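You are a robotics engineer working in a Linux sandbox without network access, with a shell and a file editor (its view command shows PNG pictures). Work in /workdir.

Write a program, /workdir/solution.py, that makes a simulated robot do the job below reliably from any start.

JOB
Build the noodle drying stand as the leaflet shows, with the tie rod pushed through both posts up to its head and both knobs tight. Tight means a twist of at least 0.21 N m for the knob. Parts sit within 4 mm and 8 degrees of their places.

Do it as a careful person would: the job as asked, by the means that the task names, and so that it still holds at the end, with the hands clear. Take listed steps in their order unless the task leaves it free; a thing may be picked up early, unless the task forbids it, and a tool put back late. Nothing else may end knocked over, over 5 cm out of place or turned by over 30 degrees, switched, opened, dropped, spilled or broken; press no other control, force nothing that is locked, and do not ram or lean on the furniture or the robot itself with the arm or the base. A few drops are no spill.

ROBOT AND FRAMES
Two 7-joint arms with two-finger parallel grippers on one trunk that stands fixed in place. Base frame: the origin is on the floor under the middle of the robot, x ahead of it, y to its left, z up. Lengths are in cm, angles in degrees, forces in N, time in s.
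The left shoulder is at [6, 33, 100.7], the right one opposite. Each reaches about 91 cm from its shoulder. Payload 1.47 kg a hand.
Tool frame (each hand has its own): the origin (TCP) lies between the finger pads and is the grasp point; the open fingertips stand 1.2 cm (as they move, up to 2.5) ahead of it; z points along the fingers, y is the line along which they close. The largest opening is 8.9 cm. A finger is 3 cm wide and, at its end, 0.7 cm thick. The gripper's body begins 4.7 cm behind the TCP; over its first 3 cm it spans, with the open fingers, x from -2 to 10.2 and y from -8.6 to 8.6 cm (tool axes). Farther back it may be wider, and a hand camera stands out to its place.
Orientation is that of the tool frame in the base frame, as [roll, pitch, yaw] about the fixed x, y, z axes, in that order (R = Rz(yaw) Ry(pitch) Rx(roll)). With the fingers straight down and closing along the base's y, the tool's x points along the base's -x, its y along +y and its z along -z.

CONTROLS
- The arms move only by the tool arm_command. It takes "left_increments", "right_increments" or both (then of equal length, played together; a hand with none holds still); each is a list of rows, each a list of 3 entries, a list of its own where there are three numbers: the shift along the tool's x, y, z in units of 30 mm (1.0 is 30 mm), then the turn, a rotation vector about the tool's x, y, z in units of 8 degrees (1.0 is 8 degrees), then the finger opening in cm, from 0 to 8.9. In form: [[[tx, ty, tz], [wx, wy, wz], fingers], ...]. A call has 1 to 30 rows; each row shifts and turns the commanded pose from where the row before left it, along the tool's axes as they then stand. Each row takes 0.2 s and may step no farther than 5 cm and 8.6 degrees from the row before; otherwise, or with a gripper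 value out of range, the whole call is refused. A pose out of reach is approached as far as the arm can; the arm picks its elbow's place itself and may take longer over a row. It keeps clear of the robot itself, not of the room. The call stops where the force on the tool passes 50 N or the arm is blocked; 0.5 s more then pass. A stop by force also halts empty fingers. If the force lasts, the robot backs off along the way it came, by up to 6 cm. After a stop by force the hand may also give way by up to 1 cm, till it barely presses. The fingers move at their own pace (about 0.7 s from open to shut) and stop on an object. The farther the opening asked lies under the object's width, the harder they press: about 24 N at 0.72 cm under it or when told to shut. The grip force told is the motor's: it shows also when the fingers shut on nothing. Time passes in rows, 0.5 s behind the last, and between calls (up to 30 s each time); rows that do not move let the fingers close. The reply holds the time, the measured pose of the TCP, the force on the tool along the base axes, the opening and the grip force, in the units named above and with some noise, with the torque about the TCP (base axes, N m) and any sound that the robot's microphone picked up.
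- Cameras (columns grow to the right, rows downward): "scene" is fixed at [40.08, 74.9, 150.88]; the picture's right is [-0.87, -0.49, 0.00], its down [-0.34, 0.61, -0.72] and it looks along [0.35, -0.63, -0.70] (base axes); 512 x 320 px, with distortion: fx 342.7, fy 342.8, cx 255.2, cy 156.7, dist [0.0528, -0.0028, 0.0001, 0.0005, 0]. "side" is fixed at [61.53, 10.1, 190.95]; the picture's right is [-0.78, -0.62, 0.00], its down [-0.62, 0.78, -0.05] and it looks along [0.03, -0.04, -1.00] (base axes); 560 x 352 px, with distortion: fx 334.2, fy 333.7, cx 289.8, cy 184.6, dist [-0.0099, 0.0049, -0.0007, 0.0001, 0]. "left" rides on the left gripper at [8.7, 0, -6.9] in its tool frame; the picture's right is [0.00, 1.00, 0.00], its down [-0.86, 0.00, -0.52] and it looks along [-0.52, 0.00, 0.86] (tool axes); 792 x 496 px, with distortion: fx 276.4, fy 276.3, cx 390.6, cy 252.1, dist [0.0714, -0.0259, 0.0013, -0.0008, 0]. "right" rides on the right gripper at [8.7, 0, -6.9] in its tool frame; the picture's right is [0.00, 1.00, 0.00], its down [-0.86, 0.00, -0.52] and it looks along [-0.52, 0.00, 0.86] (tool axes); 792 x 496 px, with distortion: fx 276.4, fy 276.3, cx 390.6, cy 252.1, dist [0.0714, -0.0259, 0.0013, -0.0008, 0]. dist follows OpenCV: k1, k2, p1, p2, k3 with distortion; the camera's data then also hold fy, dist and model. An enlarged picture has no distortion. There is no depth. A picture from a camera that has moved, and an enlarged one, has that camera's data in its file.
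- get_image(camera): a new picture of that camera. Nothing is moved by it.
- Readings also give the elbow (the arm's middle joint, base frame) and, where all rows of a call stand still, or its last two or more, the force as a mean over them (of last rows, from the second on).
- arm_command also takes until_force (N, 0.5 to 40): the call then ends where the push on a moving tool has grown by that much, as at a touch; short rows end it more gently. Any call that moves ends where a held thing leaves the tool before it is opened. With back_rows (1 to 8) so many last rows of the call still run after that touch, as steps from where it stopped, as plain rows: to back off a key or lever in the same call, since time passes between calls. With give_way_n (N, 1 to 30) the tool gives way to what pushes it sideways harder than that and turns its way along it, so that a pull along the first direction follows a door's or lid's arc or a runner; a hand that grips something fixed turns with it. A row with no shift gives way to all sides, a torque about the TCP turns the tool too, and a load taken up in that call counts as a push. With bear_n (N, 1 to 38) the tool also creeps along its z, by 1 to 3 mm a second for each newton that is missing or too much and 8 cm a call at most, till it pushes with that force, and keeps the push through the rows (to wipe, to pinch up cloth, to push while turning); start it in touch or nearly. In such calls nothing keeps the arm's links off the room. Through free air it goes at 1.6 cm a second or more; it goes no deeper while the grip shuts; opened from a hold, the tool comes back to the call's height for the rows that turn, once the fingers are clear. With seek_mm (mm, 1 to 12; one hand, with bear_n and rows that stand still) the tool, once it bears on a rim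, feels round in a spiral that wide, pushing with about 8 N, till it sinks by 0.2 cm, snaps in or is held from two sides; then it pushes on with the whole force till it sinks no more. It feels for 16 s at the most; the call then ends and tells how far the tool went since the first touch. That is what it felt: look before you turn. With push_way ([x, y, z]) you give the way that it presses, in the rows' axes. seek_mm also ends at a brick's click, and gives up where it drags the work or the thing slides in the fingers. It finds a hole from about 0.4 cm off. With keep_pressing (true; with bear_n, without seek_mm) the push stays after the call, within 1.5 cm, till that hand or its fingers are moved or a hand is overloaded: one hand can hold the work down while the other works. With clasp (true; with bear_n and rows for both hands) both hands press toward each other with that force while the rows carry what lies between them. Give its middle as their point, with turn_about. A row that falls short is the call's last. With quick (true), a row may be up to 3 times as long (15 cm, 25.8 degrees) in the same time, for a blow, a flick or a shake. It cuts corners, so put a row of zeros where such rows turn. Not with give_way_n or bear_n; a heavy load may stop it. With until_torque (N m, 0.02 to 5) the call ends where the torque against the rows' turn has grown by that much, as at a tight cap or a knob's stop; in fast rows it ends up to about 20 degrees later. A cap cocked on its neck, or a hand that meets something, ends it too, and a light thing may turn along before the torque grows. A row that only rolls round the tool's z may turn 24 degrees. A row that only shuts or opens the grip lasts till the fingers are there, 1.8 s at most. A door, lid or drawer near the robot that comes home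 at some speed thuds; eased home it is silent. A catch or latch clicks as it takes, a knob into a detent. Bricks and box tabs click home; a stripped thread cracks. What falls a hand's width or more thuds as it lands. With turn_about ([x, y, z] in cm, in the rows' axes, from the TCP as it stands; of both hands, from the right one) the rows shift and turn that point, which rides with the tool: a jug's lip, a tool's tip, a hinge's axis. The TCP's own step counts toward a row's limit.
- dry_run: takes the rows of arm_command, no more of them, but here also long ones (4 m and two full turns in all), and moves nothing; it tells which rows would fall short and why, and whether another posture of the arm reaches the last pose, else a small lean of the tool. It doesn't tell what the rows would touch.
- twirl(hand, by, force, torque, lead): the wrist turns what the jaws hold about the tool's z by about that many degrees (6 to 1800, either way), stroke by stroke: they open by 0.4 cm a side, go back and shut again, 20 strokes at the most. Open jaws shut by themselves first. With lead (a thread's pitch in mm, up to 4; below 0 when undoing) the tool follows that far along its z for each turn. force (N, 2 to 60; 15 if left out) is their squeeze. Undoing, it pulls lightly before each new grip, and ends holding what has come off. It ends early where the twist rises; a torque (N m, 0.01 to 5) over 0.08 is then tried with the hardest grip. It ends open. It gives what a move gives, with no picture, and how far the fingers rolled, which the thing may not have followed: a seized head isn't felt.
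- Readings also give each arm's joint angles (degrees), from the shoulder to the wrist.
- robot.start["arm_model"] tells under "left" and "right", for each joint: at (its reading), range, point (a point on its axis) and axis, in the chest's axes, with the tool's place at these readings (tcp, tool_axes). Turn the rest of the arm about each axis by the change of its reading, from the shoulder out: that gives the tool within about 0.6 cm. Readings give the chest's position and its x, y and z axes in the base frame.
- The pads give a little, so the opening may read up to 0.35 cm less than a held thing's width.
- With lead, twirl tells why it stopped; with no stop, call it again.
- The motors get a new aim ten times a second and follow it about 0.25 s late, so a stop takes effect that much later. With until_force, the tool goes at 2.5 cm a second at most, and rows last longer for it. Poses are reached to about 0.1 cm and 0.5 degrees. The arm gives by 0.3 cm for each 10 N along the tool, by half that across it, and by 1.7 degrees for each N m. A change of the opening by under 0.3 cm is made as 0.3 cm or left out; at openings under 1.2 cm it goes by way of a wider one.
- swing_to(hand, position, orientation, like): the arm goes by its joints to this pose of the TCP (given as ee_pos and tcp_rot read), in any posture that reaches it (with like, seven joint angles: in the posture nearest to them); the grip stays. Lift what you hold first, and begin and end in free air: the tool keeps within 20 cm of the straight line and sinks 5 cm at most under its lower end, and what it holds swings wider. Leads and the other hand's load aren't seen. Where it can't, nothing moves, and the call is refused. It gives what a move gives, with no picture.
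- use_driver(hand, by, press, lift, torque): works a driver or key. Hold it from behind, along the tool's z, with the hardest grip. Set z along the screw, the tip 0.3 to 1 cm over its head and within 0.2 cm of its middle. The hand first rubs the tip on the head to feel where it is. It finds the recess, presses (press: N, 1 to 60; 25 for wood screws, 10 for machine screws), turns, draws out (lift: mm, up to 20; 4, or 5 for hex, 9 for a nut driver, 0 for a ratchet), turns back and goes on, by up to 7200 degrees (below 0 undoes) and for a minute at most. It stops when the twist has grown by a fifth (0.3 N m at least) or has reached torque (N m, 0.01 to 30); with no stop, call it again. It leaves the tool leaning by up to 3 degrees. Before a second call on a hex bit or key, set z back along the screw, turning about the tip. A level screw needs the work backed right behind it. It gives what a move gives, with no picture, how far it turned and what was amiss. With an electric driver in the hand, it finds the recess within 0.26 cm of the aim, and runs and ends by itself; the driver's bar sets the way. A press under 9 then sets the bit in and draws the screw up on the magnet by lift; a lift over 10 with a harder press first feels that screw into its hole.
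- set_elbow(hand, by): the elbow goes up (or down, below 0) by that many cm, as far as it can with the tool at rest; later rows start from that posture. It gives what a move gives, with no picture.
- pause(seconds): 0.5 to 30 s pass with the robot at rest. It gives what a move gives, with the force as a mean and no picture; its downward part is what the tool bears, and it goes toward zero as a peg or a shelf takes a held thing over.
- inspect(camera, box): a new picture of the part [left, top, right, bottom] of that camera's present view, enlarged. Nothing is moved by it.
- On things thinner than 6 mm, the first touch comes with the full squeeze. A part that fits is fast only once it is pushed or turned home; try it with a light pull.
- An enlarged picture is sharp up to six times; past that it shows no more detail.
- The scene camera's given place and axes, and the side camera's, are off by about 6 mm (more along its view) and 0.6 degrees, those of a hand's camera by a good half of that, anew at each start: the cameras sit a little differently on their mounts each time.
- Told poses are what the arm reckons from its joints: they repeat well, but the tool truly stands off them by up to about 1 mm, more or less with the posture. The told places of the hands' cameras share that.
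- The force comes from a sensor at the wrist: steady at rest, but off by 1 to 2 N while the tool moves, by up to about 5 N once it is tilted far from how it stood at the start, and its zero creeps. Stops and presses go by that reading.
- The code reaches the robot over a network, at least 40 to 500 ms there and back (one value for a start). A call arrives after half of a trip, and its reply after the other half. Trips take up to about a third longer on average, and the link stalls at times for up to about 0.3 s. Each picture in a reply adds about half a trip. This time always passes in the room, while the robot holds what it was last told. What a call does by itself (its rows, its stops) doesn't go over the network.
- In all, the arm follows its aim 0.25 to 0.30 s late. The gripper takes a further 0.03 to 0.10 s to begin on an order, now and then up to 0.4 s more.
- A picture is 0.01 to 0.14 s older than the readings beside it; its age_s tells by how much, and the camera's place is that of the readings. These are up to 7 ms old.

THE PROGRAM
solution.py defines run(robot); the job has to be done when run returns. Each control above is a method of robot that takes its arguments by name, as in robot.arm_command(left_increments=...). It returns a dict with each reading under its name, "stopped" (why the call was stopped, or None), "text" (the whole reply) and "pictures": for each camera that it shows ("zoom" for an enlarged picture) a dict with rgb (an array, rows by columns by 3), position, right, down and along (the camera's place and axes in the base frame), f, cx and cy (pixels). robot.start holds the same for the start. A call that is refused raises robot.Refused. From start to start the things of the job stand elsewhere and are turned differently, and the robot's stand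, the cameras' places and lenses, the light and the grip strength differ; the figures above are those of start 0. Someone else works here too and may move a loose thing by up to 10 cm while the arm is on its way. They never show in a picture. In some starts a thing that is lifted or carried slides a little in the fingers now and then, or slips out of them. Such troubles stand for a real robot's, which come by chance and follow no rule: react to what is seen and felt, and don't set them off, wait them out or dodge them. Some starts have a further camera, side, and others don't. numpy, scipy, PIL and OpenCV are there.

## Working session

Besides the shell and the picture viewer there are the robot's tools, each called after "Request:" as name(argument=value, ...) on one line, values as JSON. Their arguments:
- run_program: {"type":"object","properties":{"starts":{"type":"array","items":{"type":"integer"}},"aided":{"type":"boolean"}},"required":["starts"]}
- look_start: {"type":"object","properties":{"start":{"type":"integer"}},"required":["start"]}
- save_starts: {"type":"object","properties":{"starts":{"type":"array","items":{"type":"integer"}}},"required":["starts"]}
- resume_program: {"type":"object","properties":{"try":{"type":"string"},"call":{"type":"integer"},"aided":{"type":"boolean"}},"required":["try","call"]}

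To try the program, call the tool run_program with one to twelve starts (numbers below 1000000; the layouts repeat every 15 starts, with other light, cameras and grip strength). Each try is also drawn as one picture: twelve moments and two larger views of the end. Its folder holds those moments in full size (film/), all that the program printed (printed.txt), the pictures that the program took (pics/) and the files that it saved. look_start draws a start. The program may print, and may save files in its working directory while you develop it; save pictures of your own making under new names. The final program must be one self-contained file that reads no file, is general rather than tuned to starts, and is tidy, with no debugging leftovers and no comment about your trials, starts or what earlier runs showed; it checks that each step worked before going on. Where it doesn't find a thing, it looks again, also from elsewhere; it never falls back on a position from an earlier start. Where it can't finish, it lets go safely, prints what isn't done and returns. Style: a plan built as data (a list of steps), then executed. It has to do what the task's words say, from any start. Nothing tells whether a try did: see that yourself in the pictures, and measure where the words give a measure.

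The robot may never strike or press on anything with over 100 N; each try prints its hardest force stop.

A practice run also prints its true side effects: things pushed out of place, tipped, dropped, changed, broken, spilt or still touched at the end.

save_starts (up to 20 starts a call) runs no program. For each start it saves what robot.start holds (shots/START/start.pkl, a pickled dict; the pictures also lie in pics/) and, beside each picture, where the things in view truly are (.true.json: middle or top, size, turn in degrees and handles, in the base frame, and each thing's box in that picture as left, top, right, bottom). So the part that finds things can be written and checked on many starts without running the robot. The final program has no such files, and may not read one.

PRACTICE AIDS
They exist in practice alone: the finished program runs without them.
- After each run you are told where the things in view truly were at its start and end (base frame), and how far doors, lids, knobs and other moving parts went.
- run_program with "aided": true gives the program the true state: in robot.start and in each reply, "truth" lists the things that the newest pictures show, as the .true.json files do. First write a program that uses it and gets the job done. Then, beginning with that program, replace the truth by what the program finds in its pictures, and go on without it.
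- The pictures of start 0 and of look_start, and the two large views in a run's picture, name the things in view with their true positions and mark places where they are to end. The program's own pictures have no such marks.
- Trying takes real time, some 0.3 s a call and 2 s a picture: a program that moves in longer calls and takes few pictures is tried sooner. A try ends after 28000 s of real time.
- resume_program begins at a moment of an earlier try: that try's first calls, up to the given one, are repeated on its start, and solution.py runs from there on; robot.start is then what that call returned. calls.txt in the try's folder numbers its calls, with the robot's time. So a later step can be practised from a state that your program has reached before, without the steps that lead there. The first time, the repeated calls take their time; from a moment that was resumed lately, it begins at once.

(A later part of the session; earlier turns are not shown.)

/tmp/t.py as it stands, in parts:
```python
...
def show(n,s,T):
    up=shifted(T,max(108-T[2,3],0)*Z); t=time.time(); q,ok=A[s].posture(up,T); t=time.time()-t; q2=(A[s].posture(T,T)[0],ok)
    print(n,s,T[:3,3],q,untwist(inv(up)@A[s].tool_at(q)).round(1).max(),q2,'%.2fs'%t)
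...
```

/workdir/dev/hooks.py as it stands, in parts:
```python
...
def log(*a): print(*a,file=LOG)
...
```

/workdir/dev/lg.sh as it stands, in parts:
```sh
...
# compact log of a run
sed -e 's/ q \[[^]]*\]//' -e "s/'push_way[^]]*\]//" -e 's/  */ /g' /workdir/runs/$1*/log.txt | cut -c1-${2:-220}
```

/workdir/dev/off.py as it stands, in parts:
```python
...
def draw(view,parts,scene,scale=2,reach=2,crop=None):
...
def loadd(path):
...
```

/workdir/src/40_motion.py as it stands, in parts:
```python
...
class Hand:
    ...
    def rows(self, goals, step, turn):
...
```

```bash
cd /workdir; cat src/55_handling.py src/60_steps.py
```

```text
# ---------------------------------------------------------------- handling parts

# How far a part that was just let go may be from its seat, along the board's axes.
SLACK = {"pan": (0.35, 0.35, 0.3), "post": (0.3, 0.3, 0.4), "bar": (1.4, 1.4, 0.3), "rod": (0.3, 0.25, 0.3)}


def pinch(point, yaw, lean, gap, floor):
    """The tool's pose with the lowest corner of its fingertips over the point, at the height floor."""
    R = facing(yaw, lean)
    corner = R @ [-np.clip(lean / 10, -1.5, 1.5), 0, fingertip(gap)]
    drop = fingertip(gap) * np.cos(np.radians(lean)) + 1.5 * abs(np.sin(np.radians(lean)))
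    return pose([point[0] - corner[0], point[1] - corner[1], floor + drop], R)


def astride(part, stations, leans, rolls=(0,)):
    """Grasps of a long part from above, as tool poses with the part's width between the fingers.

    stations are distances from the part's middle. The fingers lean along the part, and roll about a round one.
    """
    kind = KINDS[part.name]
    spine = part.T @ kind.spine
    if len(kind.rolls) == 1:
        spine = spine @ pose(R=rot(X, heading([spine[2, 2], -spine[2, 1]])))
    else:
        rolls = [roll for roll in range(0, 360, 90) if (spine[:3, :3] @ rot(X, roll))[2, 2] > 0.5]
    for station, roll, lean, way, depth in itertools.product(stations, rolls, leans, (0, 180), (0.72, 0.4)):
        width = kind.breadth(roll)
        yield spine @ pose(station * X, rot(X, roll)) @ pinch([0, 0], way, lean, width, -depth), width


def way_out(T):
    """The direction nearest to straight up in which open fingers can leave a part."""
    return unit(Z - T[2, 1] * T[:3, 1] - 0.01 * T[:3, 2])


def turns(axis, step):
    return [pose(R=rot(axis, angle)) for angle in range(0, 360, step)]


def slides(part):
    """Shifts of a part along its length, which its long edges do not show."""
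    along = part.T[:3, np.ptp(part.shape.bounds, axis=0).argmax()]
    return [pose(distance * along) for distance in (-1.4, -0.7, 0.7, 1.4)]


class Transfer:
    """How a part is to be handled: by which hand, with the tool at which pose in the part's frame,
    and to which pose on the board."""

    def __init__(self, hand, part, grasp, seat, width, play):
        self.hand, self.part, self.grasp, self.seat = hand, part, grasp, seat
        self.width, self.opening = width, width + 2 * play


class Job(Workplace):
    """Picks parts up, brings them to their places, lets them go and checks them."""

    def __init__(self, robot):
        super().__init__(robot)
        self.done = set()

    # -- taking

    def choose(self, name, key=lambda part: 0):
        parts = [part for part in self.loose if part.name == name]
        if not parts:
            raise Trouble(f"no loose {name} is in sight")
        return sorted(parts, key=key)

    def transfers(self, hands, parts, grasps, seats, prefer, play):
        """The ways of handling one of the parts that are clear both where it lies and at one of the seats.

        grasps(part) gives tool poses and widths; seats are poses on the board that are all alike; prefer(hand) is
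        the tool's best orientation there. The fingers open by play on each side, or by less where room is scarce.
        """
        for play, part, hand in itertools.product((play, 0.2), parts, hands):
            for T, width in grasps(part):
                alone = dict(gap=width + 2 * play, ignore=[part], other_at=[home(self.other(hand))])
                hover = shifted(T, 4 * way_out(T))
                if not (self.free_way(hand, [hover, T], 0.1, **alone) and self.free(hand, hover, 0.6, **alone)):
                    continue
                grasp = inv(part.T) @ T
                for seat in sorted(seats, key=lambda seat: apart(self.board.T @ seat @ grasp, prefer(hand)))[:6]:
                    there = self.board.T @ seat @ grasp
                    if hand.arm.reaches(shifted(there, 4 * Z)) and self.free(hand, there, 0.1, **alone):
                        yield Transfer(hand, part, grasp, seat, width, play)

    def plan(self, hands, parts, *wishes):
        for transfer in self.transfers(hands, parts, *wishes):
            return transfer
        raise Trouble(f"no grasp of the {parts[0].name} is clear")

    def post_watcher(self, transfer, point, azimuth, elevation, nearest=22):
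        """Sets the free hand where it sees that point on the board and is not in the other's way."""
        there = self.board.T @ transfer.seat @ transfer.grasp
        busy = [transfer.part.T @ transfer.grasp, there, shifted(there, 7 * Z)]
        self.watch(self.other(transfer.hand), apply(self.board.T, point), azimuth, elevation, busy, nearest)

    def pick(self, transfer):
        """Takes up a loose part, which is measured on the way in: from beside it and from above."""
        hand, part = transfer.hand, transfer.part
        hand.opening = transfer.opening
        goal = part.T @ transfer.grasp
        outward, out = hand.sign * goal[:3, 1] * np.sign(goal[1, 1]), way_out(goal)
        lookouts = [shifted(goal, up * Z - back * X + aside * outward)
                    for up in (8, 5) for back in (0, 3, 6, 9) for aside in (8, -8)]
        self.travel(hand, next((T for T in lookouts if self.free(hand, T, 1.0)), shifted(goal, 4 * out)))
        views = [self.rig.look(hand)]
        self.measure(part, views, KINDS[part.name].doubt, slides(part), good=1)
        self.move(hand, shifted(part.T @ transfer.grasp, 4 * out))
        self.measure(part, views + [self.rig.look(hand)], KINDS[part.name].doubt)
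        self.close_on(transfer, out)
        hand.go(shifted(hand.T, 4 * Z), step=2)

    def close_on(self, transfer, out):
        """Brings the open fingers round the part, against that direction, and shuts them."""
        hand, part, goal = transfer.hand, transfer.part, transfer.part.T @ transfer.grasp
        hand.go(shifted(goal, 2.5 * out))
        if hand.feel(goal, 5, 0.5) and (hand.T - goal)[:3, 3] @ out > 0.25:
            raise Trouble(f"the fingers met something on their way to the {part.name}")
        hand.grip(0)
        if abs(hand.gap - transfer.width) > 0.4 or hand.gap < 0.1:
            raise Trouble(f"the fingers did not close on the {part.name}")
        self.forget(part)
        part.T, part.hand, part.gap = inv(hand.T) @ part.T, hand, hand.gap
        hand.load, hand.trail = part, [hand.command]

    def forget(self, part):
        self.loose = [other for other in self.loose if other is not part]
        self.built = {key: other for key, other in self.built.items() if other is not part}

    # -- measuring

    def look(self, hand, ends=()):
        """Pictures from the working hand and the other; the board and its posts at these ends are measured."""
        views = [self.rig.look(h) for h in (hand, self.other(hand))]
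        self.follow_stand(views)
        for end in ends:
            self.measure_upright(end, views)
        return views

    def measure_upright(self, end, views):
        """Measures how a post leans in its socket; by its bar, once it has one."""
        post, bar = self.built["post", end], self.built.get(("bar", end))
        upright = self.on_board(0, end * SOCKET_Y, -SOCKET_DEPTH)
        foot = upright[:3, 3]
        leans = [about(foot, rot(axis, lean)) for axis in (X, Y) for lean in (-2.6, -1.3, 1.3, 2.6)]
        if bar:
            before, spins = bar.T, [about(foot, rot(Z, spin)) for spin in (-3, 3)]
            self.measure(bar, views, lambda T: doubt(0.3, [1, 1, 3]), leans + spins, good=0.73)
            post.T = about(foot, turn_onto(Z, bar.T[:3, 3] - foot)) @ upright
            if ("knob", end) in self.built:
                self.built["knob", end].T = shifted(self.built["knob", end].T, (bar.T - before)[:3, 3])
            note("bar on board", untwist(inv(self.board.T) @ bar.T))
        else:
            post.T = upright
            self.measure(post, views, lambda T: doubt([0.04, 0.04, 0.03], [1.5, 1.5, 0.5]), leans)
            note("post on board", untwist(inv(self.board.T) @ post.T))

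    def measure_load(self, hand, views, droop=0.7):
        """Measures how the held part sits in the fingers; it may have slid or turned between the pads."""
        pads = pose(1.5 * Z)
        slips = [pads @ twist([x, 0, z, 0, turn, 0]) @ inv(pads) for size in (1, -1, 2, -2)
                 for x, z, turn in size * np.diag([0.6, 0.6, 4])]
        self.measure(hand.load, views, lambda T: doubt([0.5, 0.1, 0.5], [droop, 3, droop], inv(T) @ pads), slips)

    # -- placing

    def aim(self, hand, target, ends=(), **options):
        """Brings the held part to the pose target(), by what the cameras show of it and of the stand."""
        for _ in range(3):
            hand.go(target() @ inv(hand.load.T))
            self.measure_load(hand, self.look(hand, ends), **options)
            error = untwist(inv(target()) @ hand.T @ hand.load.T)
            note("aim error", error)
            if np.linalg.norm(error[:3]) < 0.4 and np.linalg.norm(error[3:]) < 2:
                break
        if hand.miss(target() @ inv(hand.load.T)) > 0.15:
            hand.go(target() @ inv(hand.load.T))

    def lower(self, hand, above, hover, force, ends=(), **options):
        """Feels the held part down into its place; if it lands on a rim, it is lifted and aimed anew.

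        above(height) is the part's pose that far over its place.
        """
        for nudge in 0.12 * np.array([0 * X, 0 * X, X, -X, Y, -Y]):
            self.aim(hand, lambda: shifted(above(hover), nudge), ends, **options)
            hand.feel(shifted(above(-0.5), nudge) @ inv(hand.load.T), force)
            height = (hand.T @ hand.load.T - above(0))[2, 3]
            note("lowered to", height, untwist(inv(above(0)) @ hand.T @ hand.load.T))
            if height < 0.3:
                return
        raise Trouble(f"the {hand.load.name} does not go into its place")

    def unload(self, hand):
        """From now on the held part counts as built, if it has a place in the stand, or else as loose."""
        part = hand.load
        part.T, part.hand, hand.load = hand.T @ part.T, None, None
        if part.key:
            self.built[part.key] = part
        else:
            self.loose.append(part)

    def let_go(self, transfer, key):
        transfer.part.key, transfer.part.seat = key, transfer.seat
        self.unload(transfer.hand)
        transfer.hand.grip(transfer.opening)

    def confirm(self, part, views):
        """Checks a part that was let go; if it is not in its place, it counts as loose again."""
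        try:
            self.measure(part, views, lambda T: doubt(0.3, 2), slides(part), good=1 if part.name == "rod" else 0.73)
            error = untwist(inv(self.board.T) @ part.T @ inv(pose(R=part.seat[:3, :3])))
            error[:3] -= part.seat[:3, 3]
            note(part.name, "lies", error)
            if (np.abs(error[:3]) > SLACK[part.name]).any() or np.linalg.norm(error[3:]) > 6:
                raise Trouble(f"the {part.name} is off its place by {error[:3].round(2)} cm")
        except Trouble:
            self.forget(part)
            self.loose.append(part)
            part.key = None
            raise

    # -- when something goes wrong

    def put_back(self, hand):
        """Takes a held part back along the way it came, to where it was taken."""
        taken = hand.trail[0]
        hand.go(hand.command, *[T for T in hand.trail[::-1] if np.linalg.norm(T[:3, 3] - taken[:3, 3]) > 2.5])
        hand.feel(taken, 5)

    def clear_away(self):
        """Sets down what is held, opens the fingers and takes both hands home."""
        for hand in sorted(self.rig.hands, key=lambda hand: bool(hand.load)):
            if hand.load:
                with contextlib.suppress(Trouble):
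                    self.put_back(hand)
                self.unload(hand)
            if hand.opening < hand.gap - 0.05:
                hand.grip(hand.gap + 0.8)
            with contextlib.suppress(Trouble):
                self.back_off(hand)
                self.withdraw(hand)
        self.withdraw()

    def take_another_look(self):
        """Measures the stand and the loose parts anew."""
        views = []
        for hand in self.rig.hands:
            views += self.look_over(hand)
            self.withdraw(hand)
        shifts = [[x, y, 0, 0, 0, 0] for x, y in itertools.product(np.arange(-9, 10, 1.5), repeat=2)]
        self.follow_stand(views[1::2], sorted(shifts, key=np.linalg.norm))
        for key, part in list(self.built.items()):
            if key not in self.done and part.name in SLACK:
                with contextlib.suppress(Trouble):
                    self.confirm(part, views)
                    self.done.add(key)
        self.take_stock(views)


def note(*things):
    pass

# ---------------------------------------------------------------- pan, posts and bars

def wall_grasps(pan):
    """Grasps of the pan by an end wall, the outer one first."""
    grasps = [pan.T @ turn @ pinch([-1.5, end * (PAN_Y - PAN_WALL)], 0, lean, 0.2, 0.6)
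              for lean in (40, 45, 50, 30) for turn in turns(Z, 180) for end in ENDS]
    return [(T, 0.25) for T in sorted(grasps, key=lambda T: (T[1, 3] - pan.T[1, 3]) * pan.T[1, 3] < 0)]


def set_pan(job):
    """The pan is taken by one end wall and set between the cleats."""
    pan, = job.choose("pan")
    transfer = job.plan(job.hands_from(pan.T[1, 3]), [pan], wall_grasps, turns(Z, 180), lambda hand: facing(0, 40), 0.6)
    hand = transfer.hand
    job.post_watcher(transfer, [0, -hand.sign * 8, 2], -hand.sign * 150, 70)
    job.pick(transfer)

    def above(height):
        return job.board.T @ transfer.seat @ pose(height * Z)

    job.move(hand, above(3) @ inv(pan.T))
    job.lower(hand, above, 1.4, 4, droop=2)
    job.let_go(transfer, "pan")
    hand.go(shifted(hand.T, 4 * Z), step=2)
    job.confirm(pan, job.look(hand))
    job.withdraw()


def stand_post(job, end):
    """A post is taken near its middle, turned upright and put into its socket."""
    seats = [pose([0, end * SOCKET_Y, -SOCKET_DEPTH]) @ turn for turn in turns(Z, 180)]
    transfer = job.plan(job.hands_from(-1), job.choose("post", lambda part: -part.T[1, 3]),
                        lambda post: astride(post, (2.7, 5.2, 0.2, 7), (0, 10, -15, 20)),
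                        seats, lambda hand: facing(0, 90), 0.55)
    hand, post = transfer.hand, transfer.part
    job.post_watcher(transfer, [0, end * SOCKET_Y, 3], -hand.sign * (100 if end != hand.sign else 130), 35)
    job.pick(transfer)

    def above(height):
        return job.board.T @ transfer.seat @ pose(height * Z)

    job.move(hand, above(SOCKET_DEPTH + 3) @ inv(post.T))
    job.lower(hand, above, SOCKET_DEPTH + 0.8, 8)
    job.let_go(transfer, ("post", end))
    hand.go(shifted(hand.T, -6 * hand.T[:3, 2]), step=2)
    job.confirm(post, job.look(hand))
    job.withdraw()


def fit_bar(job, end):
    """A notched bar is taken at its middle, lowered over the post's stud, and draws the post upright."""
    seats = [pose([0, end * SOCKET_Y, SHOULDER_Z - SOCKET_DEPTH]) @ turn for turn in turns(Z, 180)]
    transfer = job.plan(job.hands_from(-1), job.choose("bar", lambda part: -part.T[1, 3]),
                        lambda bar: astride(bar, (0, -2.5, 2.5), (45, 50, 35, 20)),
                        seats, lambda hand: facing(0, 45), 0.55)
    hand, bar, post = transfer.hand, transfer.part, job.built["post", end]
    job.post_watcher(transfer, transfer.seat[:3, 3], -hand.sign * 135, 0)
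    job.pick(transfer)

    def above(height):
        return pose(apply(post.T, (SHOULDER_Z + height) * Z), (job.board.T @ transfer.seat)[:3, :3])

    job.move(hand, shifted(above(5), 4 * hand.sign * Y) @ inv(bar.T))
    job.measure_load(hand, job.look(hand, [end]))
    hand.go(above(5) @ inv(bar.T))
    job.lower(hand, above, 3.8, 5, [end])
    hand.go(shifted(hand.T, (job.board.T @ transfer.seat - hand.T @ bar.T)[:3, 3] * [1, 1, 0]))
    job.let_go(transfer, ("bar", end))
    hand.go(shifted(hand.T, 4 * Z), step=2)
    job.confirm(bar, job.look(hand, [end]))
    job.withdraw()


# ---------------------------------------------------------------- the tie rod

HOLE_HEIGHT = HOLE_Z - SOCKET_DEPTH


def hole_in(post, face):
    """The middle of the cross hole on the post's left (1) or right (-1) face."""
    return apply(post.T, [0, face * np.sign(post.T[1, 1]) * POST_HALF, HOLE_Z])


def tie_rod_at(job, like, depth, dip=0.0):
    """The tie rod's pose, rolled like the given one, with its tip that deep behind the right post's outer face
    and dipping by that angle."""
    start = hole_in(job.built["post", -1], -1)
    way = unit(hole_in(job.built["post", 1], -1) - start)
    level = pose(start + (depth - TIE_LONG) * way, turn_onto(like[:3, 2], way) @ like[:3, :3])
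    return about(start + POST_HALF * way, rot(np.cross(Z, way), dip)) @ level


def depth_of(job, T):
    return (inv(tie_rod_at(job, T, 0)) @ T)[2, 3]


def hold_board(job):
    """The left hand's fingertips press the board down at its far left corner, so that it cannot slide."""
    hand, corner = job.left, apply(job.board.T, [4.8, 13.5, 0])
    T = pinch(corner, -75, 50, 0, corner[2])
    hand.grip(0)
    job.travel(hand, shifted(T, 2 * Z))
    if not hand.feel(shifted(T, -0.5 * Z), 3):
        raise Trouble("the fingers missed the board")
    hand.play(hand.still(3), bear_n=20, keep_pressing=True, push_way=(-hand.T[2, :3]).tolist())


def push_tie_rod(job, depth, dip):
    """Slides the held tie rod in. The right post leans with the drag and may bind; drawing back frees it."""
    hand = job.right
    like, tool = hand.T @ hand.load.T, inv(hand.load.T)
    for force in (9, 9, 12, 12, 15, 18):
        if not hand.feel(tie_rod_at(job, like, depth, dip) @ tool, force, 0.3):
            return
        reached = depth_of(job, hand.T @ hand.load.T)
        note("bound at", reached)
        hand.go(tie_rod_at(job, like, reached - 0.8, dip) @ tool, step=0.5)
    raise Trouble("the tie rod does not slide in")


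def enter_tie_rod(job):
    """The tie rod is pushed through the right post until it balances there."""
    def grasps(tie):
        """By the end with the head, the fingers leaning toward the tip."""
        return [(T, width) for T, width in astride(tie, [7.5 - TIE_LONG / 2], (50, 45, 35), (0, 20, -20))
                if T[:3, 2] @ tie.T[:3, 2] > 0]

    seats = [pose([0, -SOCKET_Y - POST_HALF - 20, HOLE_HEIGHT], rot(X, -90)) @ turn for turn in turns(Z, 10)]
    transfer = job.plan([job.right], job.choose("tie rod"), grasps, seats,
                        lambda hand: rot(Y, -15) @ facing(90, 50), 0.6)
    hand, tie = transfer.hand, transfer.part
    job.post_watcher(transfer, [0, -SOCKET_Y - 3, HOLE_HEIGHT], 170, 20)
    job.pick(transfer)

    def entered(depth):
        return tie_rod_at(job, job.board.T @ transfer.seat, depth)

    job.move(hand, entered(-3) @ inv(tie.T))
    job.aim(hand, lambda: entered(-0.8), [-1])
    hold_board(job)
    for depth, dip in ((1.5, 0), (4, 1.5), (15, 1.5), (19.2, 0.5)):
        push_tie_rod(job, depth, dip)
    hand.go(entered(18.7) @ inv(tie.T), within=0.15)
    job.let_go(transfer, "tie rod")
    hand.go(shifted(hand.T, 4 * Z - 2 * Y), step=2)


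def thread_tie_rod(job):
    """The tie rod is taken anew between the posts, led through the left post and pushed up to its head."""
    hand, tie, span = job.right, job.built["tie rod"], 2 * SOCKET_Y
    if job.left.miss(home(job.left)) < 1:
        hold_board(job)
    way, point = tie.T[:3, 2], apply(tie.T, (TIE_LONG - max(7.8, depth_of(job, tie.T) - 18)) * Z)
    T = about(point, rot(way, -58)) @ pinch(point, heading(way), 12, 1.2, point[2] - 1.2)
    transfer = Transfer(hand, tie, inv(tie.T) @ T, None, 2 * TIE_RADIUS, 0.8)
    hand.opening = transfer.opening
    back = unit(-T[:3, 2] + way * (way @ T[:3, 2]))
    job.travel(hand, shifted(T, 6 * back))
    pivot = job.on_board(0, -SOCKET_Y, HOLE_HEIGHT)[:3, 3]
    droops = [pose(-0.06 * droop * way) @ about(pivot, rot(X, droop)) for droop in (-7, -4, -2, 2, 4, 7)]
    job.measure(tie, job.look(hand), lambda T: doubt([0.1, 0.1, 0.2], 3, pose(apply(inv(T), pivot))), droops)
    note("tie", untwist(inv(tie_rod_at(job, tie.T, 0)) @ tie.T))
    job.close_on(transfer, back)
    like = hand.T @ tie.T

    def entered(depth, dip=0):
        return tie_rod_at(job, like, depth, dip)

    if depth_of(job, like) < span - 1.5:
        hand.go(entered(depth_of(job, like), 1) @ inv(tie.T), step=0.5, turn=2)
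        push_tie_rod(job, span - 1.5, 1)
    if depth_of(job, like) < span + 0.5:
        job.aim(hand, lambda: entered(span - 0.9), [1])
    push_tie_rod(job, TIE_LONG - 0.5, 0)
    hand.feel(entered(TIE_LONG + 2.5) @ inv(tie.T), 10, 0.15)
    note("tie", untwist(inv(entered(TIE_LONG)) @ hand.T @ tie.T))
    hand.go(shifted(hand.T, -0.5 * way), within=0.15)
    job.let_go(transfer, "tie rod")
    hand.go(shifted(hand.T, 6 * back), step=2)
    job.left.go(shifted(job.left.T, 3 * Z))
    job.withdraw(job.left)
    job.watch(hand, hole_in(job.built["post", -1], -1), -150, 35)
    if head_gap(job, job.look(hand, [-1])) > 0.2:
        raise Trouble("the tie rod is not in up to its head")
    job.withdraw()


def head_gap(job, views):
    """Measures how far the tie rod's head stands off the right post."""
    tie = job.built.pop("tie rod")
    head = Part("tie rod's head", HEAD, tie_rod_at(job, tie.T, TIE_LONG))
    try:
        outward = [pose(-gap * head.T[:3, 2]) for gap in np.arange(0.5, 4, 0.5)]
        job.measure(head, views, lambda T: doubt([0.1, 0.1, 0.5], 0.5), outward)
        tie.T = tie_rod_at(job, tie.T, depth_of(job, head.T))
    finally:
        job.built["tie rod"] = tie
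    note("head gap", TIE_LONG - depth_of(job, tie.T))
    return TIE_LONG - depth_of(job, tie.T)
```

```bash
cd /workdir; cat src/65_knobs.py src/90_plan.py; cat dev/hooks.py dev/devrun.py dev/off.py
```

```text
# ---------------------------------------------------------------- the knobs

STROKE, PITCH, THREAD_LONG, KNOB_OPENING, TIGHT = 110, 0.1, 0.6, 4.1, 0.21


def knob_grasp(T, yaw, lean=20):
    """The tool's pose round a knob at T. It leans, since upright it would be out of the arm's reach."""
    corner = T[:3, 3] - np.interp(lean, [20, 35, 50], [1.4, 0.5, 0]) * rot(Z, yaw) @ X
    return pinch(corner, yaw, lean, 2 * KNOB_RADIUS, T[2, 3] + 0.4)


def stroke_yaw(job, end):
    """The tool's yaw at the beginning of a stroke."""
    return heading(job.on_board(0, end * SOCKET_Y, 0)[:3, 3] - job.hand_at(end).arm.shoulder) + STROKE / 2


def arc(T, axis, degrees, step=8.0):
    """Poses from T on round the vertical line through the point axis."""
    return [about(axis, rot(Z, turn)) @ T for turn in np.linspace(0, degrees, int(abs(degrees) / step) + 2)[1:]]


def watch_knob(job, end):
    hand, top = job.hand_at(end), job.built["bar", end].T @ pose(BAR_HIGH * Z)
    busy = [hand.T, *arc(hand.T, top[:3, 3], -STROKE / 2, 30),
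            *arc(knob_grasp(top, stroke_yaw(job, end)), top[:3, 3], -STROKE, 30)]
    job.watch(job.other(hand), top[:3, 3], -end * 120, 20, busy, 28)


def knob_height(job, end, views):
    """Measures how far the knob stands over its bar."""
    knob, top = job.built["knob", end], job.built["bar", end].T @ pose(BAR_HIGH * Z)
    knob.T = shifted(top, 0.3 * Z)
    job.measure(knob, views, lambda T: doubt([0.06, 0.06, 0.4], 0.1), [pose(rise * Z) for rise in (-0.3, 0.3, 1.0)])
    note("knob on bar", untwist(inv(top) @ knob.T))
    return (knob.T - top)[2, 3]


def grip_knob(hand):
    hand.grip(0)
    if abs(hand.gap - 2 * KNOB_RADIUS) > 0.4:
        raise Trouble("the fingers did not close on the knob")


def draw_upright(job, end, turn=0.0):
    """The hand that grips a knob draws its post upright and turns it by that angle."""
    hand, knob = job.hand_at(end), job.built["knob", end]
    lean = (job.on_board(0, end * SOCKET_Y, 0) - knob.T)[:3, 3] * [1, 1, 0]
    knob.T = shifted(knob.T, lean)
    hand.go(about(knob.T[:3, 3], rot(Z, turn)) @ shifted(hand.command, lean), step=0.3, turn=1, within=0.12)


def stroke(job, end, turn=STROKE, **options):
    """The fingers shut on the knob, turn it clockwise, open and come back; tells whether it resisted."""
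    hand, knob = job.hand_at(end), job.built["knob", end]
    start, axis, lowest = hand.command, knob.T[:3, 3], apply(job.built["bar", end].T, BAR_HIGH * Z)[2]
    grip_knob(hand)
    stopped = hand.play(hand.rows(arc(start, axis, -turn), 1, 8.5), until_torque=0.2, **options)
    knob.T = pose([axis[0], axis[1], max(axis[2] - PITCH * turn / 360, lowest)])
    hand.opening = KNOB_OPENING
    back = arc(hand.command, axis, apart(start, hand.command))[:-1] + [knob_grasp(knob.T, stroke_yaw(job, end))]
    if hand.play(hand.still() + hand.rows(back, 1, 8.5)):
        raise Trouble("the open fingers met something beside the knob")
    return bool(stopped)


def wring(job, end):
    """Turns the knob on in small steps, until it is well tight; returns the greatest twist that it bore."""
    hand, twists = job.hand_at(end), []
    idle = hand.torque[2]
    grip_knob(hand)
    for goal in arc(hand.command, job.built["knob", end].T[:3, 3], -60, 2.5):
        hand.go(goal, turn=1.3)
        twists.append(hand.torque[2])
        if twists[-1] - idle > 1.7 * TIGHT:
            break
    hand.grip(KNOB_OPENING)
    note("twists", np.array(twists) - idle, hand.torque[2] - idle)
    return max(twists) - max(idle, hand.torque[2])


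def start_knob(job, end):
    """A knob is set on the post's stud and given its first turn under a light press."""
    hand, bar = job.hand_at(end), job.built["bar", end]

    def grasps(knob):
        yaw = heading(apply(inv(knob.T), hand.arm.shoulder) * -1)
        return [(knob.T @ knob_grasp(np.eye(4), yaw + end * turn, lean), 2 * KNOB_RADIUS)
                for lean in (20, 35, 50, 60) for turn in (0, -20, 20, -40, 40, -60, 60)]

    seats = [pose([0, end * SOCKET_Y, SHOULDER_Z + BAR_HIGH - SOCKET_DEPTH]) @ turn for turn in turns(Z, 5)]
    transfer = job.plan([hand], job.choose("knob", lambda part: -end * part.T[1, 3]), grasps, seats,
                        lambda hand: facing(stroke_yaw(job, end), 20), 0.55)
    knob = transfer.part
    job.pick(transfer)

    def above(height):
        return pose(apply(bar.T, (BAR_HIGH + THREAD_LONG + height) * Z), (job.board.T @ transfer.seat)[:3, :3])

    job.move(hand, above(3.5) @ inv(knob.T))
    watch_knob(job, end)
    job.look(hand, [end])
    job.lower(hand, above, 1.6, 3, [end])
    knob.key = "knob", end
    job.unload(hand)
    for turn in (STROKE / 2, STROKE, STROKE):
        stroke(job, end, turn, bear_n=3, push_way=(-hand.T[2, :3]).tolist())
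    hand.go(shifted(hand.T, 3.5 * Z), step=2)


def tighten_knob(job, end):
    """With its post drawn upright, the knob is run down in quick strokes and tightened in a slow one."""
    hand, knob = job.hand_at(end), job.built["knob", end]
    hand.opening = KNOB_OPENING
    job.travel(hand, shifted(knob_grasp(knob.T, stroke_yaw(job, end)), 3.5 * Z))
    watch_knob(job, end)
    knob_height(job, end, job.look(hand, [end]))
    hand.go(knob_grasp(knob.T, stroke_yaw(job, end)), step=1)
    grip_knob(hand)
    draw_upright(job, end)
    if not any(stroke(job, end) for _ in range(24)):
        raise Trouble("the knob turns without getting tight")
    if wring(job, end) < 1.2 * TIGHT:
        raise Trouble("the knob cannot be made tight")
    hand.go(shifted(hand.T, 3.5 * Z), step=2)
    if knob_height(job, end, job.look(hand, [end])) > 0.25:
        raise Trouble("the knob is stuck above its bar")
    job.withdraw()


def true_up(job):
    """The tie rod's friction can hold the posts leaning; both hands set them upright and the bars square."""
    def grasp(end):
        return knob_grasp(job.built["knob", end].T, stroke_yaw(job, end) - STROKE / 2)

    for end in ENDS:
        job.hand_at(end).opening = KNOB_OPENING
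        job.travel(job.hand_at(end), shifted(grasp(end), 3.5 * Z))
    for tolerance in (0.1, 0.15, 0.2, 0.3):
        job.look(job.left, ENDS)
        errors = [untwist(inv(job.on_board(0, end * SOCKET_Y, 0)) @ job.built["bar", end].T) for end in ENDS]
        if all(np.hypot(*error[:2]) < tolerance and abs(error[5]) < 10 * tolerance for error in errors):
            return job.withdraw()
        for end in ENDS:
            job.hand_at(end).go(grasp(end), step=1)
            grip_knob(job.hand_at(end))
        for end, error in zip(ENDS, errors):
            draw_upright(job, end, np.clip(-error[5], -3, 3))
        for hand in job.rig.hands:
            hand.grip(KNOB_OPENING)
        for hand in job.rig.hands:
            hand.go(shifted(hand.T, 3.5 * Z), step=2)
    raise Trouble("the posts do not stay upright")


# ---------------------------------------------------------------- the drying rods

def lay_rod(job, notch):
    """A drying rod is taken at its middle and laid into the notches that far ahead of the posts."""
    height = SHOULDER_Z - SOCKET_DEPTH + NOTCH_FLOOR + ROD_RADIUS
    seats = [pose([notch, 0, height], rot(X, way)) @ turn for way in (90, -90) for turn in turns(Z, 5)]
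    transfer = job.plan(job.hands_from(1), job.choose("rod", lambda part: part.T[1, 3]),
                        lambda rod: astride(rod, (0, -2, 2), (50, 45, 35, 20), (0, 20, -20)), seats,
                        lambda hand: rot(Y, -np.clip(8 + 2.5 * notch, 0, 30)) @ facing(-90 * hand.sign, 50), 0.35)
    hand, rod = transfer.hand, transfer.part
    job.post_watcher(transfer, [0, -hand.sign * SOCKET_Y, height], -hand.sign * 145, 35, 32)
    job.pick(transfer)

    def above(lift):
        """The rod's pose over the notches as they truly stand, in the middle of the board."""
        seat, bars = job.board.T @ transfer.seat, [job.built["bar", end].T for end in ENDS]
        a, b = (apply(T, [notch * np.sign(T[0, 0]), 0, NOTCH_FLOOR + ROD_RADIUS + lift]) for T in bars)
        way = unit(b - a) * np.sign((b - a) @ seat[:3, 2])
        return pose(a + way * (way @ (seat[:3, 3] - a)), turn_onto(seat[:3, 2], way) @ seat[:3, :3])

    job.move(hand, above(4) @ inv(rod.T))
    job.lower(hand, above, 1.8, 2, ENDS)
    job.let_go(transfer, ("rod", notch))
    hand.go(shifted(hand.T, -5 * unit(hand.T[:3, 2] * [1, 0, 1])), step=2)
    job.confirm(rod, job.look(hand))


# ---------------------------------------------------------------- the plan

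ATTEMPTS = 5

# Each step: what it is for, the key under which it counts as done, and the function with its arguments.
PLAN = [("look over the table", "survey", Job.survey),
        ("flour pan", "pan", set_pan),
        ("left post", ("post", 1), stand_post, 1),
        ("right post", ("post", -1), stand_post, -1),
        ("tie rod through the right post", "tie rod", enter_tie_rod),
        ("tie rod up to its head", "tied", thread_tie_rod),
        ("left bar", ("bar", 1), fit_bar, 1),
        ("right bar", ("bar", -1), fit_bar, -1),
        ("left knob on its stud", ("knob", 1), start_knob, 1),
        ("left knob tight", ("tight", 1), tighten_knob, 1),
        ("right knob on its stud", ("knob", -1), start_knob, -1),
        ("right knob tight", ("tight", -1), tighten_knob, -1),
        ("posts upright", "upright", true_up),
        # In this order the rods keep the stand in balance, and the fingers have room beside each.
        *[(f"drying rod at {notch:+} cm", ("rod", notch), lay_rod, notch)
          for notch in (-3.6, 9.6, -6.6, 6.6, -9.6, 3.6)],
        ("hands clear", "clear", Job.withdraw)]


def run(robot):
    carry_out(Job(robot))


def carry_out(job):
    failures, troubled = collections.Counter(), False
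    while pending := [step for step in PLAN if step[1] not in job.done]:
        name, key, action, *arguments = pending[0]
        try:
            if troubled:
                job.clear_away()
                if "survey" in job.done:
                    job.take_another_look()
                troubled = False
                continue
            note("step", job, name)
            action(job, *arguments)
            job.done.add(key)
        except Trouble as trouble:
            print(f"{name}: {trouble}")
            note("trouble", trouble)
            failures[key] += 1
            troubled = True
            if failures[key] == ATTEMPTS:
                with contextlib.suppress(Trouble):
                    job.clear_away()
                print("Not done:", ", ".join(step[0] for step in pending))
                return
    print("The stand is built.")

# ================================================================ development hooks
import pickle, os, time, traceback
from PIL import Image
np.set_printoptions(precision=2, suppress=True, linewidth=200)
NCALL=[0]; NOW=[0]; TRUTH=[None]; VERBOSE=[1]
LOG=open('log.txt','w',buffering=1)
def log(*a): print(*a,file=LOG)
_call=Rig.call
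def _c(self,name,**a):
    r=_call(self,name,**a); NCALL[0]+=1
    if 't' in r: NOW[0]=r['t']
    if r.get('truth'): TRUTH[0]=r['truth']
    if name not in ('get_image','inspect','dry_run'):
        side=a.get('hand') or ('left' if 'left_increments' in a else 'right' if 'right_increments' in a else None)
        extra=[l for l in r['text'].split('\n') if not l.startswith(('t:','left_','right_','chest')) and 'joints allow' not in l]
        for h in self.hands:
            if side in (None,h.side) and (VERBOSE[0] or extra):
                log(f'  #{NCALL[0]} {NOW[0]:.0f}s {name[:5]} {h.side[0]}',h.T[:3,3],'f',h.force,'tq',h.torque,'gap',h.gap,'q',h.joints.round().astype(int),len(a.get(h.side+'_increments',[])) or '',{k:v for k,v in a.items() if 'incre' not in k and k not in('hand','position','orientation','like')} or '',[e[:400] for e in extra] or '')
    return r
Rig.call=_c
_vi=View.__init__
def _v(self,picture,mount,tools,gaps):
    _vi(self,picture,mount,tools,gaps); self.pic=dict(picture); self.gaps=gaps
    self.side=min(tools,key=lambda s:np.linalg.norm(apply(tools[s],EYE)-self.told[:3,3])) if tools else None
View.__init__=_v
def draw(view,parts,scene,scale=2,reach=2):
    im=cv2.resize(view.rgb.astype(np.uint8),None,fx=scale,fy=scale,interpolation=cv2.INTER_CUBIC)
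    for p in parts:
        e=Edges(view,p,scene,reach)
        if not len(e.P): continue
        uv=view.project(apply(p.pose_in(view),e.P)); h=e.hits()
        for (u,v),ok in zip(uv,h):
            cv2.circle(im,(int(((u+.5)*scale-.5)*16),int(((v+.5)*scale-.5)*16)),14,(0,255,0) if ok else (255,0,255),-1,cv2.LINE_AA,4)
    return im
def snap(name,view,parts,scene):
    Image.fromarray(draw(view,parts,scene)).save(f'dbg_{NCALL[0]:03d}_{name}.jpg',quality=88)

class Stop(Exception): pass
STEPS=[0]
def note(*things):
    if things and isinstance(things[0],str) and things[0]=='step':
        job,name=things[1:]
        save_state(job)
        log('=====',name,'from call',NCALL[0],'t %.0f'%NOW[0]); 
        STEPS[0]+=1
        if STEPS[0]>STOP: raise Stop()
        return
    if things and isinstance(things[0],str) and things[0]=='trouble':
        tb=traceback.extract_tb(things[1].__traceback__)
        log('!!!!! trouble at call',NCALL[0],things[1],'|',' < '.join(f'{f.name}:{f.lineno}' for f in tb[::-1][:6])); print('   at call',NCALL[0]); return
    txt=[]; part=views=scene=None
    for t in things:
        if isinstance(t,Part): part=t; txt.append(t.name)
        elif isinstance(t,list) and t and isinstance(t[0],View): views=t
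        elif isinstance(t,list) and t and isinstance(t[0],Part): scene=t
        elif isinstance(t,float): txt.append('%.2f'%t)
        else: txt.append(str(t))
    if part is not None and TRUTH[0] and views:
        T=part.pose_in(views[-1]); mid={'post':[0,0,11.2],'tie rod':[0,0,13.6],"tie rod's head":[0,0,13.6],'bar':[0,0,1],'knob':[0,0,1.1],'pan':[0,0,1.1],'board':[0,0,-1.1]}.get(part.name,[0,0,0])
        c=apply(T,mid); tt=min(TRUTH[0],key=lambda t:np.linalg.norm(np.array(t['centre'])-c))
        txt.append(f"| est-true {c-tt['centre']} {tt['name']} yaw {tt['yaw']} tilt {tt['tilt']}")
    log('*',*txt)
    if views and part is not None:
        fn=f'dbg_{NCALL[0]:03d}_'+part.name.replace(" ","").replace("'","")
        if SNAPS>=0: pickle.dump(dict(views=[dict(pic=v.pic,side=v.side,mount=vars(v.mount),tools=v.tools,gaps=v.gaps,T=v.T) for v in views],scene=[(p.name,p.T,p.hand.side if p.hand else None) for p in scene+([] if part in scene else [part])],part=scene.index(part) if part in scene else len(scene),truth=TRUTH[0]),open(fn+'.pkl','wb'))
        if SNAPS>0: Image.fromarray(np.vstack([draw(v,[part]+scene[:1],scene) for v in views[-2:]])).save(fn+'.jpg',quality=85)
def save_state(job):
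    if job.board is None: return
    parts=job.scene; idx={id(p):k for k,p in enumerate(parts)}
    st=dict(table=job.table,parts=[(p.name,p.T,p.hand.side if p.hand else None,p.key,p.seat) for p in parts],built={k:idx[id(p)] for k,p in job.built.items()},loose=[idx[id(p)] for p in job.loose],done=set(job.done),
            hands={h.side:(h.mount.T,h.mount.margin,h.opening,h.mount.cast) for h in job.rig.hands},ncall=NCALL[0],arm_model=job.rig.robot.start['arm_model'],chest=job.rig.robot.start['chest position'])
    pickle.dump(st,open(f'state_{NCALL[0]:03d}.pkl','wb'))
def load_state(robot,path):
    st=pickle.load(open(path,'rb')); robot.start.setdefault('arm_model',st['arm_model']); robot.start.setdefault('chest position',st['chest'])
    job=Job(robot); H={h.side:h for h in job.rig.hands}; parts=[]
    for n,T,h,key,seat in st['parts']:
        p=Part(n,KINDS[n].shape,T); parts.append(p); p.key=key; p.seat=seat
        if h: p.hand=H[h]; H[h].load=p; p.gap=H[h].gap
    job.table=st['table']; job.board=parts[0]; job.built={k:parts[i] for k,i in st['built'].items()}; job.loose=[parts[i] for i in st['loose']]; job.done=set(st['done'])
    for s,(T,m,o,c) in st['hands'].items(): H[s].mount.cast=c; H[s].mount.T=T; H[s].mount.margin=m; H[s].opening=o
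    NCALL[0]=st['ncall']
    return job
def run(robot):
    job=Job(robot) if not RESUME else load_state(robot,RESUME)
    try: carry_out(job)
    except Stop: pass
    except Exception:
        print(traceback.format_exc()[-900:]); log(traceback.format_exc())
    print('end at call',NCALL[0],'t %.0f'%NOW[0],'cpu %.0f'%time.process_time())
import sys, json, glob, os
from PIL import Image
for f in sorted(glob.glob('/workdir/src/[1-3]*.py')): exec(open(f).read())
np.set_printoptions(precision=3, suppress=True, linewidth=170)
TOLD={'left':pose([8.605,0.14,-6.883],np.c_[[0,1,0],[-0.856,0,-0.517],[-0.517,0,0.856]]),'right':pose([8.648,-0.052,-7.008],np.c_[[0,1,0],[-0.856,0,-0.517],[-0.517,0,0.856]])}
def loadv(path,side,mount,gap=8.9):
    c=json.load(open(path[:-4]+'.json')); c['rgb']=np.array(Image.open(path).convert('RGB'))
    v=View(c,mount,{}, {side:gap}); v.tools={side:v.told@inv(TOLD[side])}; v.path=path
    return v
def draw(view,parts,scene,scale=2,reach=2,crop=None):
    im=cv2.resize(view.rgb.astype(np.uint8),None,fx=scale,fy=scale,interpolation=cv2.INTER_CUBIC)
    for p in parts:
        e=Edges(view,p,scene,reach)
        if not len(e.P): continue
        uv=view.project(apply(p.pose_in(view),e.P)); h=e.hits()
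        for (u,v),ok in zip(uv,h):
            cv2.circle(im,(int(((u+.5)*scale-.5)*16),int(((v+.5)*scale-.5)*16)),16,(0,255,0) if ok else (255,0,255),-1,cv2.LINE_AA,4)
    if crop: im=im[crop[1]*scale:crop[3]*scale,crop[0]*scale:crop[2]*scale]
    return im
def lying(c,yaw,back):
    R=rot(Z,yaw)@rot(Y,90); return pose(np.array(c)-back*R[:,2],R)
def from_truth(t):
    c=np.array(t['centre'],float); n=t['name']; y=t['yaw']+90
    if n=='base board': return Part(n,BOARD,pose([c[0],c[1],76.84],rot(Z,y)))
    if n=='flour pan': return Part(n,PAN,pose([c[0],c[1],74],rot(Z,y)))
    if n=='post': return Part(n,POST,lying(c,y,11.2))
    if n=='notched bar': return Part(n,BAR,pose([c[0],c[1],74],rot(Z,y)))
    if n=='tie rod': return Part(n,TIE,lying(c,y,13.6))
    if n=='drying rod': return Part(n,ROD,lying(c,y,0))
    if n=='knob': return Part(n,KNOB,pose([c[0],c[1],74]))
def truth_scene(s):
    th={}
    for f in glob.glob(f'/workdir/shots/{s%15}/pics/*.true.json'):
        for t in json.load(open(f))['things']: th[(t['name'],tuple(t['centre']))]=t
    return [p for p in (from_truth(t) for k,t in sorted(th.items())) if p]
def flat_spread(p,s=1,a=3):
    if p.shape in (POST,): return [0,s,s,a,0,0]
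    if p.shape in (TIE,ROD): return [0.1,s,s,a,0.5,0]
    if p.shape is KNOB: return [s,s,0,0,0,0]
    return [s,s,0,0,0,a]
DOWN=np.diag([-1.,1,-1])
import pickle,time
class _H:
    def __init__(s,side): s.side=side
def loadd(path):
    d=pickle.load(open(path,'rb')); V=[]
    for v in d['views']:
        m=Mount(); vars(m).update(v['mount']); w=View(v['pic'],m,v['tools'],v['gaps']); w.T=v['T']; w.pic=v['pic']; w.side=v['side']; V.append(w)
    S=[]
    for n,T,h in d['scene']:
        p=Part(n,KINDS[n].shape if n in KINDS else HEAD,T); p.hand=_H(h) if h else None; S.append(p)
    return V,S,(S[d['part']] if d['part'] is not None else None),d['truth']
```

```bash
cd /workdir; cat > dev/sec.sh <<'E'
#!/bin/bash
# sec.sh RUN fromcall tocall [width]: log between two calls, without the stock lines
sed -e 's/ q \[[^]]*\]//' -e "s/'push_way[^]]*\]//" -e 's/  */ /g' /workdir/runs/$1/log.txt | awk -v a=$2 -v b=$3 '/^ #/{n=substr($1,2)+0} n>=a && n<=b' | grep -v '^\* stock\|^\* loose\| swing ' | sed -e 's/arm_c //' -e 's/the force on the tool changed by as much.*/F/' -e 's/measure //' -e 's/\[ /[/g' -e 's/ \]/]/g' | cut -c1-${4:-190}
E
dev/sec.sh 033_start4 88 135
```

```text
 #88 169s r [67.21 -17.54 80.74] f [0.5 -0.2 -0.8] tq [0.03 0.05 -0.01] gap 2.19 2 
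 #89 174s r [68.92 -11.59 92.4] f [-1.2 -1.8 0.2] tq [-0.01 0.15 0.28] gap 2.19 17 
 #90 175s r [68.98 -11.71 90.22] f [-1.4 -1.9 0.1] tq [0. 0.14 0.29] gap 2.19 1 
* board 0.93 292 [-0.06 -0.07 -0.11 -0. 0. -0.02]
* post 0.86 273 [-0.1 0.01 -0. 0. 0.33 0.03] | est-true [-0.02 0. -0.04] post yaw -90.0 tilt 0
* aim error [0. 0.03 0.16 -0.04 0.33 -0.08]
 #93 177s r [68.89 -11.73 90.05] f [-1.4 -1.9 0.3] tq [-0.01 0.16 0.3] gap 2.19 1 
 #94 180s r [68.87 -11.68 87.26] f [-2.8 -2.4 7.7] tq [-0.13 0.24 0.29] gap 2.19 13 {'until_force': 8} 
* lowered to -0.07 [-0. 0.09 -0.07 0.07 -0.16 0.02]
 #95 182s r [68.87 -11.67 87.25] f [-1.3 -1.9 0.9] tq [-0.02 0.15 0.3] gap 2.61 1 
 #96 183s r [62.9 -11.76 86.75] f [-1.1 -2.1 0.7] tq [-0.01 0.12 0.32] gap 2.61 4 
 #97 184s r [62.87 -11.59 87.17] f [-1. -2. 0.7] tq [0. 0.11 0.31] gap 2.61 1 
* board 0.90 286 [0.03 -0.05 -0.06 0. -0. 0.05]
* post 0.90 366 [0.06 0. 0.06 -0.25 0.27 -1.1] | est-true [0.04 -0.06 -0.08] post yaw -90.0 tilt 0
* post lies [0.06 0.09 -0.01 -0.18 0.12 -1.09]
 #100 187s r [62.95 -11.62 108.1] f [-1.5 -1.9 0.6] tq [-0.01 0.09 0.32] gap 2.61 6 
 #102 194s l [58.39 3.1 108.1] f [0.1 -0.1 0.4] tq [0.02 0.08 0.03] gap 8.88 6 
===== tie rod through the right post from call 103 t 197
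 #105 202s l [56.38 -12.29 85.17] f [0.3 -0.1 0.2] tq [-0.04 0.1 0.04] gap 8.88 6 
 #107 206s r [70.15 -54.63 85.9] f [-0.8 -1.4 1.1] tq [0.12 0.05 0.17] gap 2.31 6 
* tie rod 0.93 175 [0.01 -0.2 -0.2 -0.35 0.11 -0.] | est-true [-0.03 -0.13 -0.01] tie rod yaw -89.0 tilt 90
 #109 208s r [69.68 -47.06 81.9] f [-0.5 -2.2 0.9] tq [0.18 0.06 0.25] gap 2.31 3 
* tie rod 0.80 337 [0.08 0.03 0.17 -0.01 0.04 0.] | est-true [0.15 -0.09 -0.1] tie rod yaw -89.0 tilt 90
 #111 211s r [69.82 -46.7 80.15] f [-0.5 -1.6 0.8] tq [0.14 0.03 0.18] gap 2.31 1 
 #112 213s r [69.91 -46.61 77.73] f [-0.6 -1.5 1.] tq [0.12 0.06 0.17] gap 2.31 5 {'until_force': 5} 
 #113 215s r [69.91 -46.6 77.69] f [-0.6 -1.4 0.9] tq [0.1 0.07 0.14] gap 1.2 1 
 #114 216s r [69.9 -46.41 81.67] f [-1.1 -1.4 -0.7] tq [0.13 0.03 0.16] gap 1.2 2 
 #115 219s r [69.76 -38.24 86.13] f [1.2 -0.5 0.4] tq [-0.17 0.19 0.19] gap 1.2 12 
 #116 220s r [69.74 -36.12 86.15] f [1.2 -0.5 0.3] tq [-0.19 0.17 0.16] gap 1.2 1 
* board 0.78 340 [0.01 0.11 -0. -0. -0. -0.02]
* post 0.89 171 [-0.01 0.02 0.03 -0.11 0.24 -0.04] | est-true [0.01 -0.03 -0.05] post yaw -90.0 tilt 0
* post on board [-0.01 -12.96 -1.89 -0.11 0.24 -0.04]
* tie rod 0.49 157 [-1.81 0.29 1.01 0.44 2.41 0.01] | est-true [-0.48 1.12 1.24] tie rod yaw 0.0 tilt 88
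!!!!! trouble at call 118 the tie rod is not seen where it should be | measure:948 < measure_load:1114 < aim:1122 < enter_tie_rod:1352 < carry_out:1636
 #119 224s l [56.44 -12.19 108.05] f [0.4 -0.6 0.5] tq [0.01 0.15 0.12] gap 8.88 6 
 #121 230s r [69.96 -46.48 81.64] f [-0.9 -1.8 -0.3] tq [0.14 0.1 0.19] gap 1.2 15 
 #122 234s r [69.89 -46.69 77.74] f [-0.3 -1.8 0.8] tq [0.16 -0.09 0.21] gap 1.2 16 {'until_force': 5} 
 #123 235s r [69.89 -46.69 77.73] f [-0.8 -1.8 0.9] tq [0.16 0.02 0.22] gap 2.01 1 
 #124 238s r [67.41 -46.81 83.15] f [-0.6 -1.8 0.8] tq [0.16 0.04 0.21] gap 2.01 12 {'until_force': 8} 
 #125 240s r [67.45 -46.79 108.03] f [-0.6 -1.8 0.9] tq [0.14 0.06 0.22] gap 2.01 7 
```

```bash
cd /workdir; cat > dev/show.py <<'E'
import sys; sys.path.insert(0,'/workdir/dev')
from off import *
# show.py out.png pkl... : every view of each pickle, with the part drawn
out=sys.argv[1]; rows=[]
for f in sys.argv[2:]:
    V,S,p,tr=loadd(f)
    ims=[draw(v,[p],S,scale=2) for v in V[-2:]]
    while len(ims)<2: ims.append(0*ims[0])
    rows.append(np.hstack(ims))
im=np.vstack(rows); s=min(1,2000/im.shape[1])
Image.fromarray(cv2.resize(im,None,fx=s,fy=s,interpolation=cv2.INTER_AREA)).save(out)
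E
ls runs/033_start4/dbg_11*; python3 dev/show.py /tmp/a.png runs/033_start4/dbg_118_tierod.pkl runs/033_start10/dbg_115_tierod.pkl; dev/sec.sh 033_start10 106 116
```

```text
runs/033_start4/dbg_110_tierod.pkl
runs/033_start4/dbg_118_post.pkl
runs/033_start4/dbg_118_tierod.pkl
 #106 210s r [65.77 -47.28 81.85] f [-0.3 0.5 0.7] tq [-0.06 0.03 -0.07] gap 2.42 3 
* tie rod 0.86 359 [-0.2 -0.1 -0.01 -0.21 0.39 0.] | est-true [-0.36 -0.08 0.18] tie rod yaw -84.0 tilt 90
 #108 212s r [65.8 -47.32 80.48] f [-0.1 0.7 0.7] tq [-0.07 0.06 -0.07] gap 2.42 1 
 #109 213s r [65.8 -47.24 78.07] f [-0.3 0.6 0.7] tq [-0.06 0.03 -0.05] gap 2.42 5 {'until_force': 5} 
 #110 215s r [65.79 -47.24 78.07] f [-0.2 0.6 0.7] tq [-0.07 0.03 -0.06] gap 1.19 1 
 #111 216s r [65.78 -47.27 82.04] f [-0.3 0.7 -0.8] tq [-0.07 0.06 -0.07] gap 1.19 3 
 #112 219s r [69.99 -41.61 86.18] f [-0.7 0.9 -0.7] tq [-0.2 -0.04 -0.12] gap 1.19 11 
 #113 220s r [70. -39.33 86.28] f [-0.3 0.6 -0.3] tq [-0.19 -0.02 -0.05] gap 1.19 1 
* board 0.74 327 [-0.11 0.09 -0.05 0. -0. -0.12]
* post 0.96 187 [-0.01 0.01 -0.04 0.11 0.17 0.13] | est-true [-0.19 -0.04 -0.08] post yaw -91.0 tilt 0
* post on board [-0.01 -12.97 -1.96 0.11 0.17 0.13]
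* tie rod 0.43 142 [-1.92 0.02 0.07 0.21 11.81 0.01] | est-true [-0.42 -0.38 0.93] tie rod yaw 1.0 tilt 77
!!!!! trouble at call 115 the tie rod is not seen where it should be | measure:948 < measure_load:1114 < aim:1122 < enter_tie_rod:1352 < carry_out:1636
 #116 224s l [56.88 -15.33 107.93] f [-0.2 -2.4 -0.4] tq [0.09 -0.04 0.32] gap 1.47 6 
```

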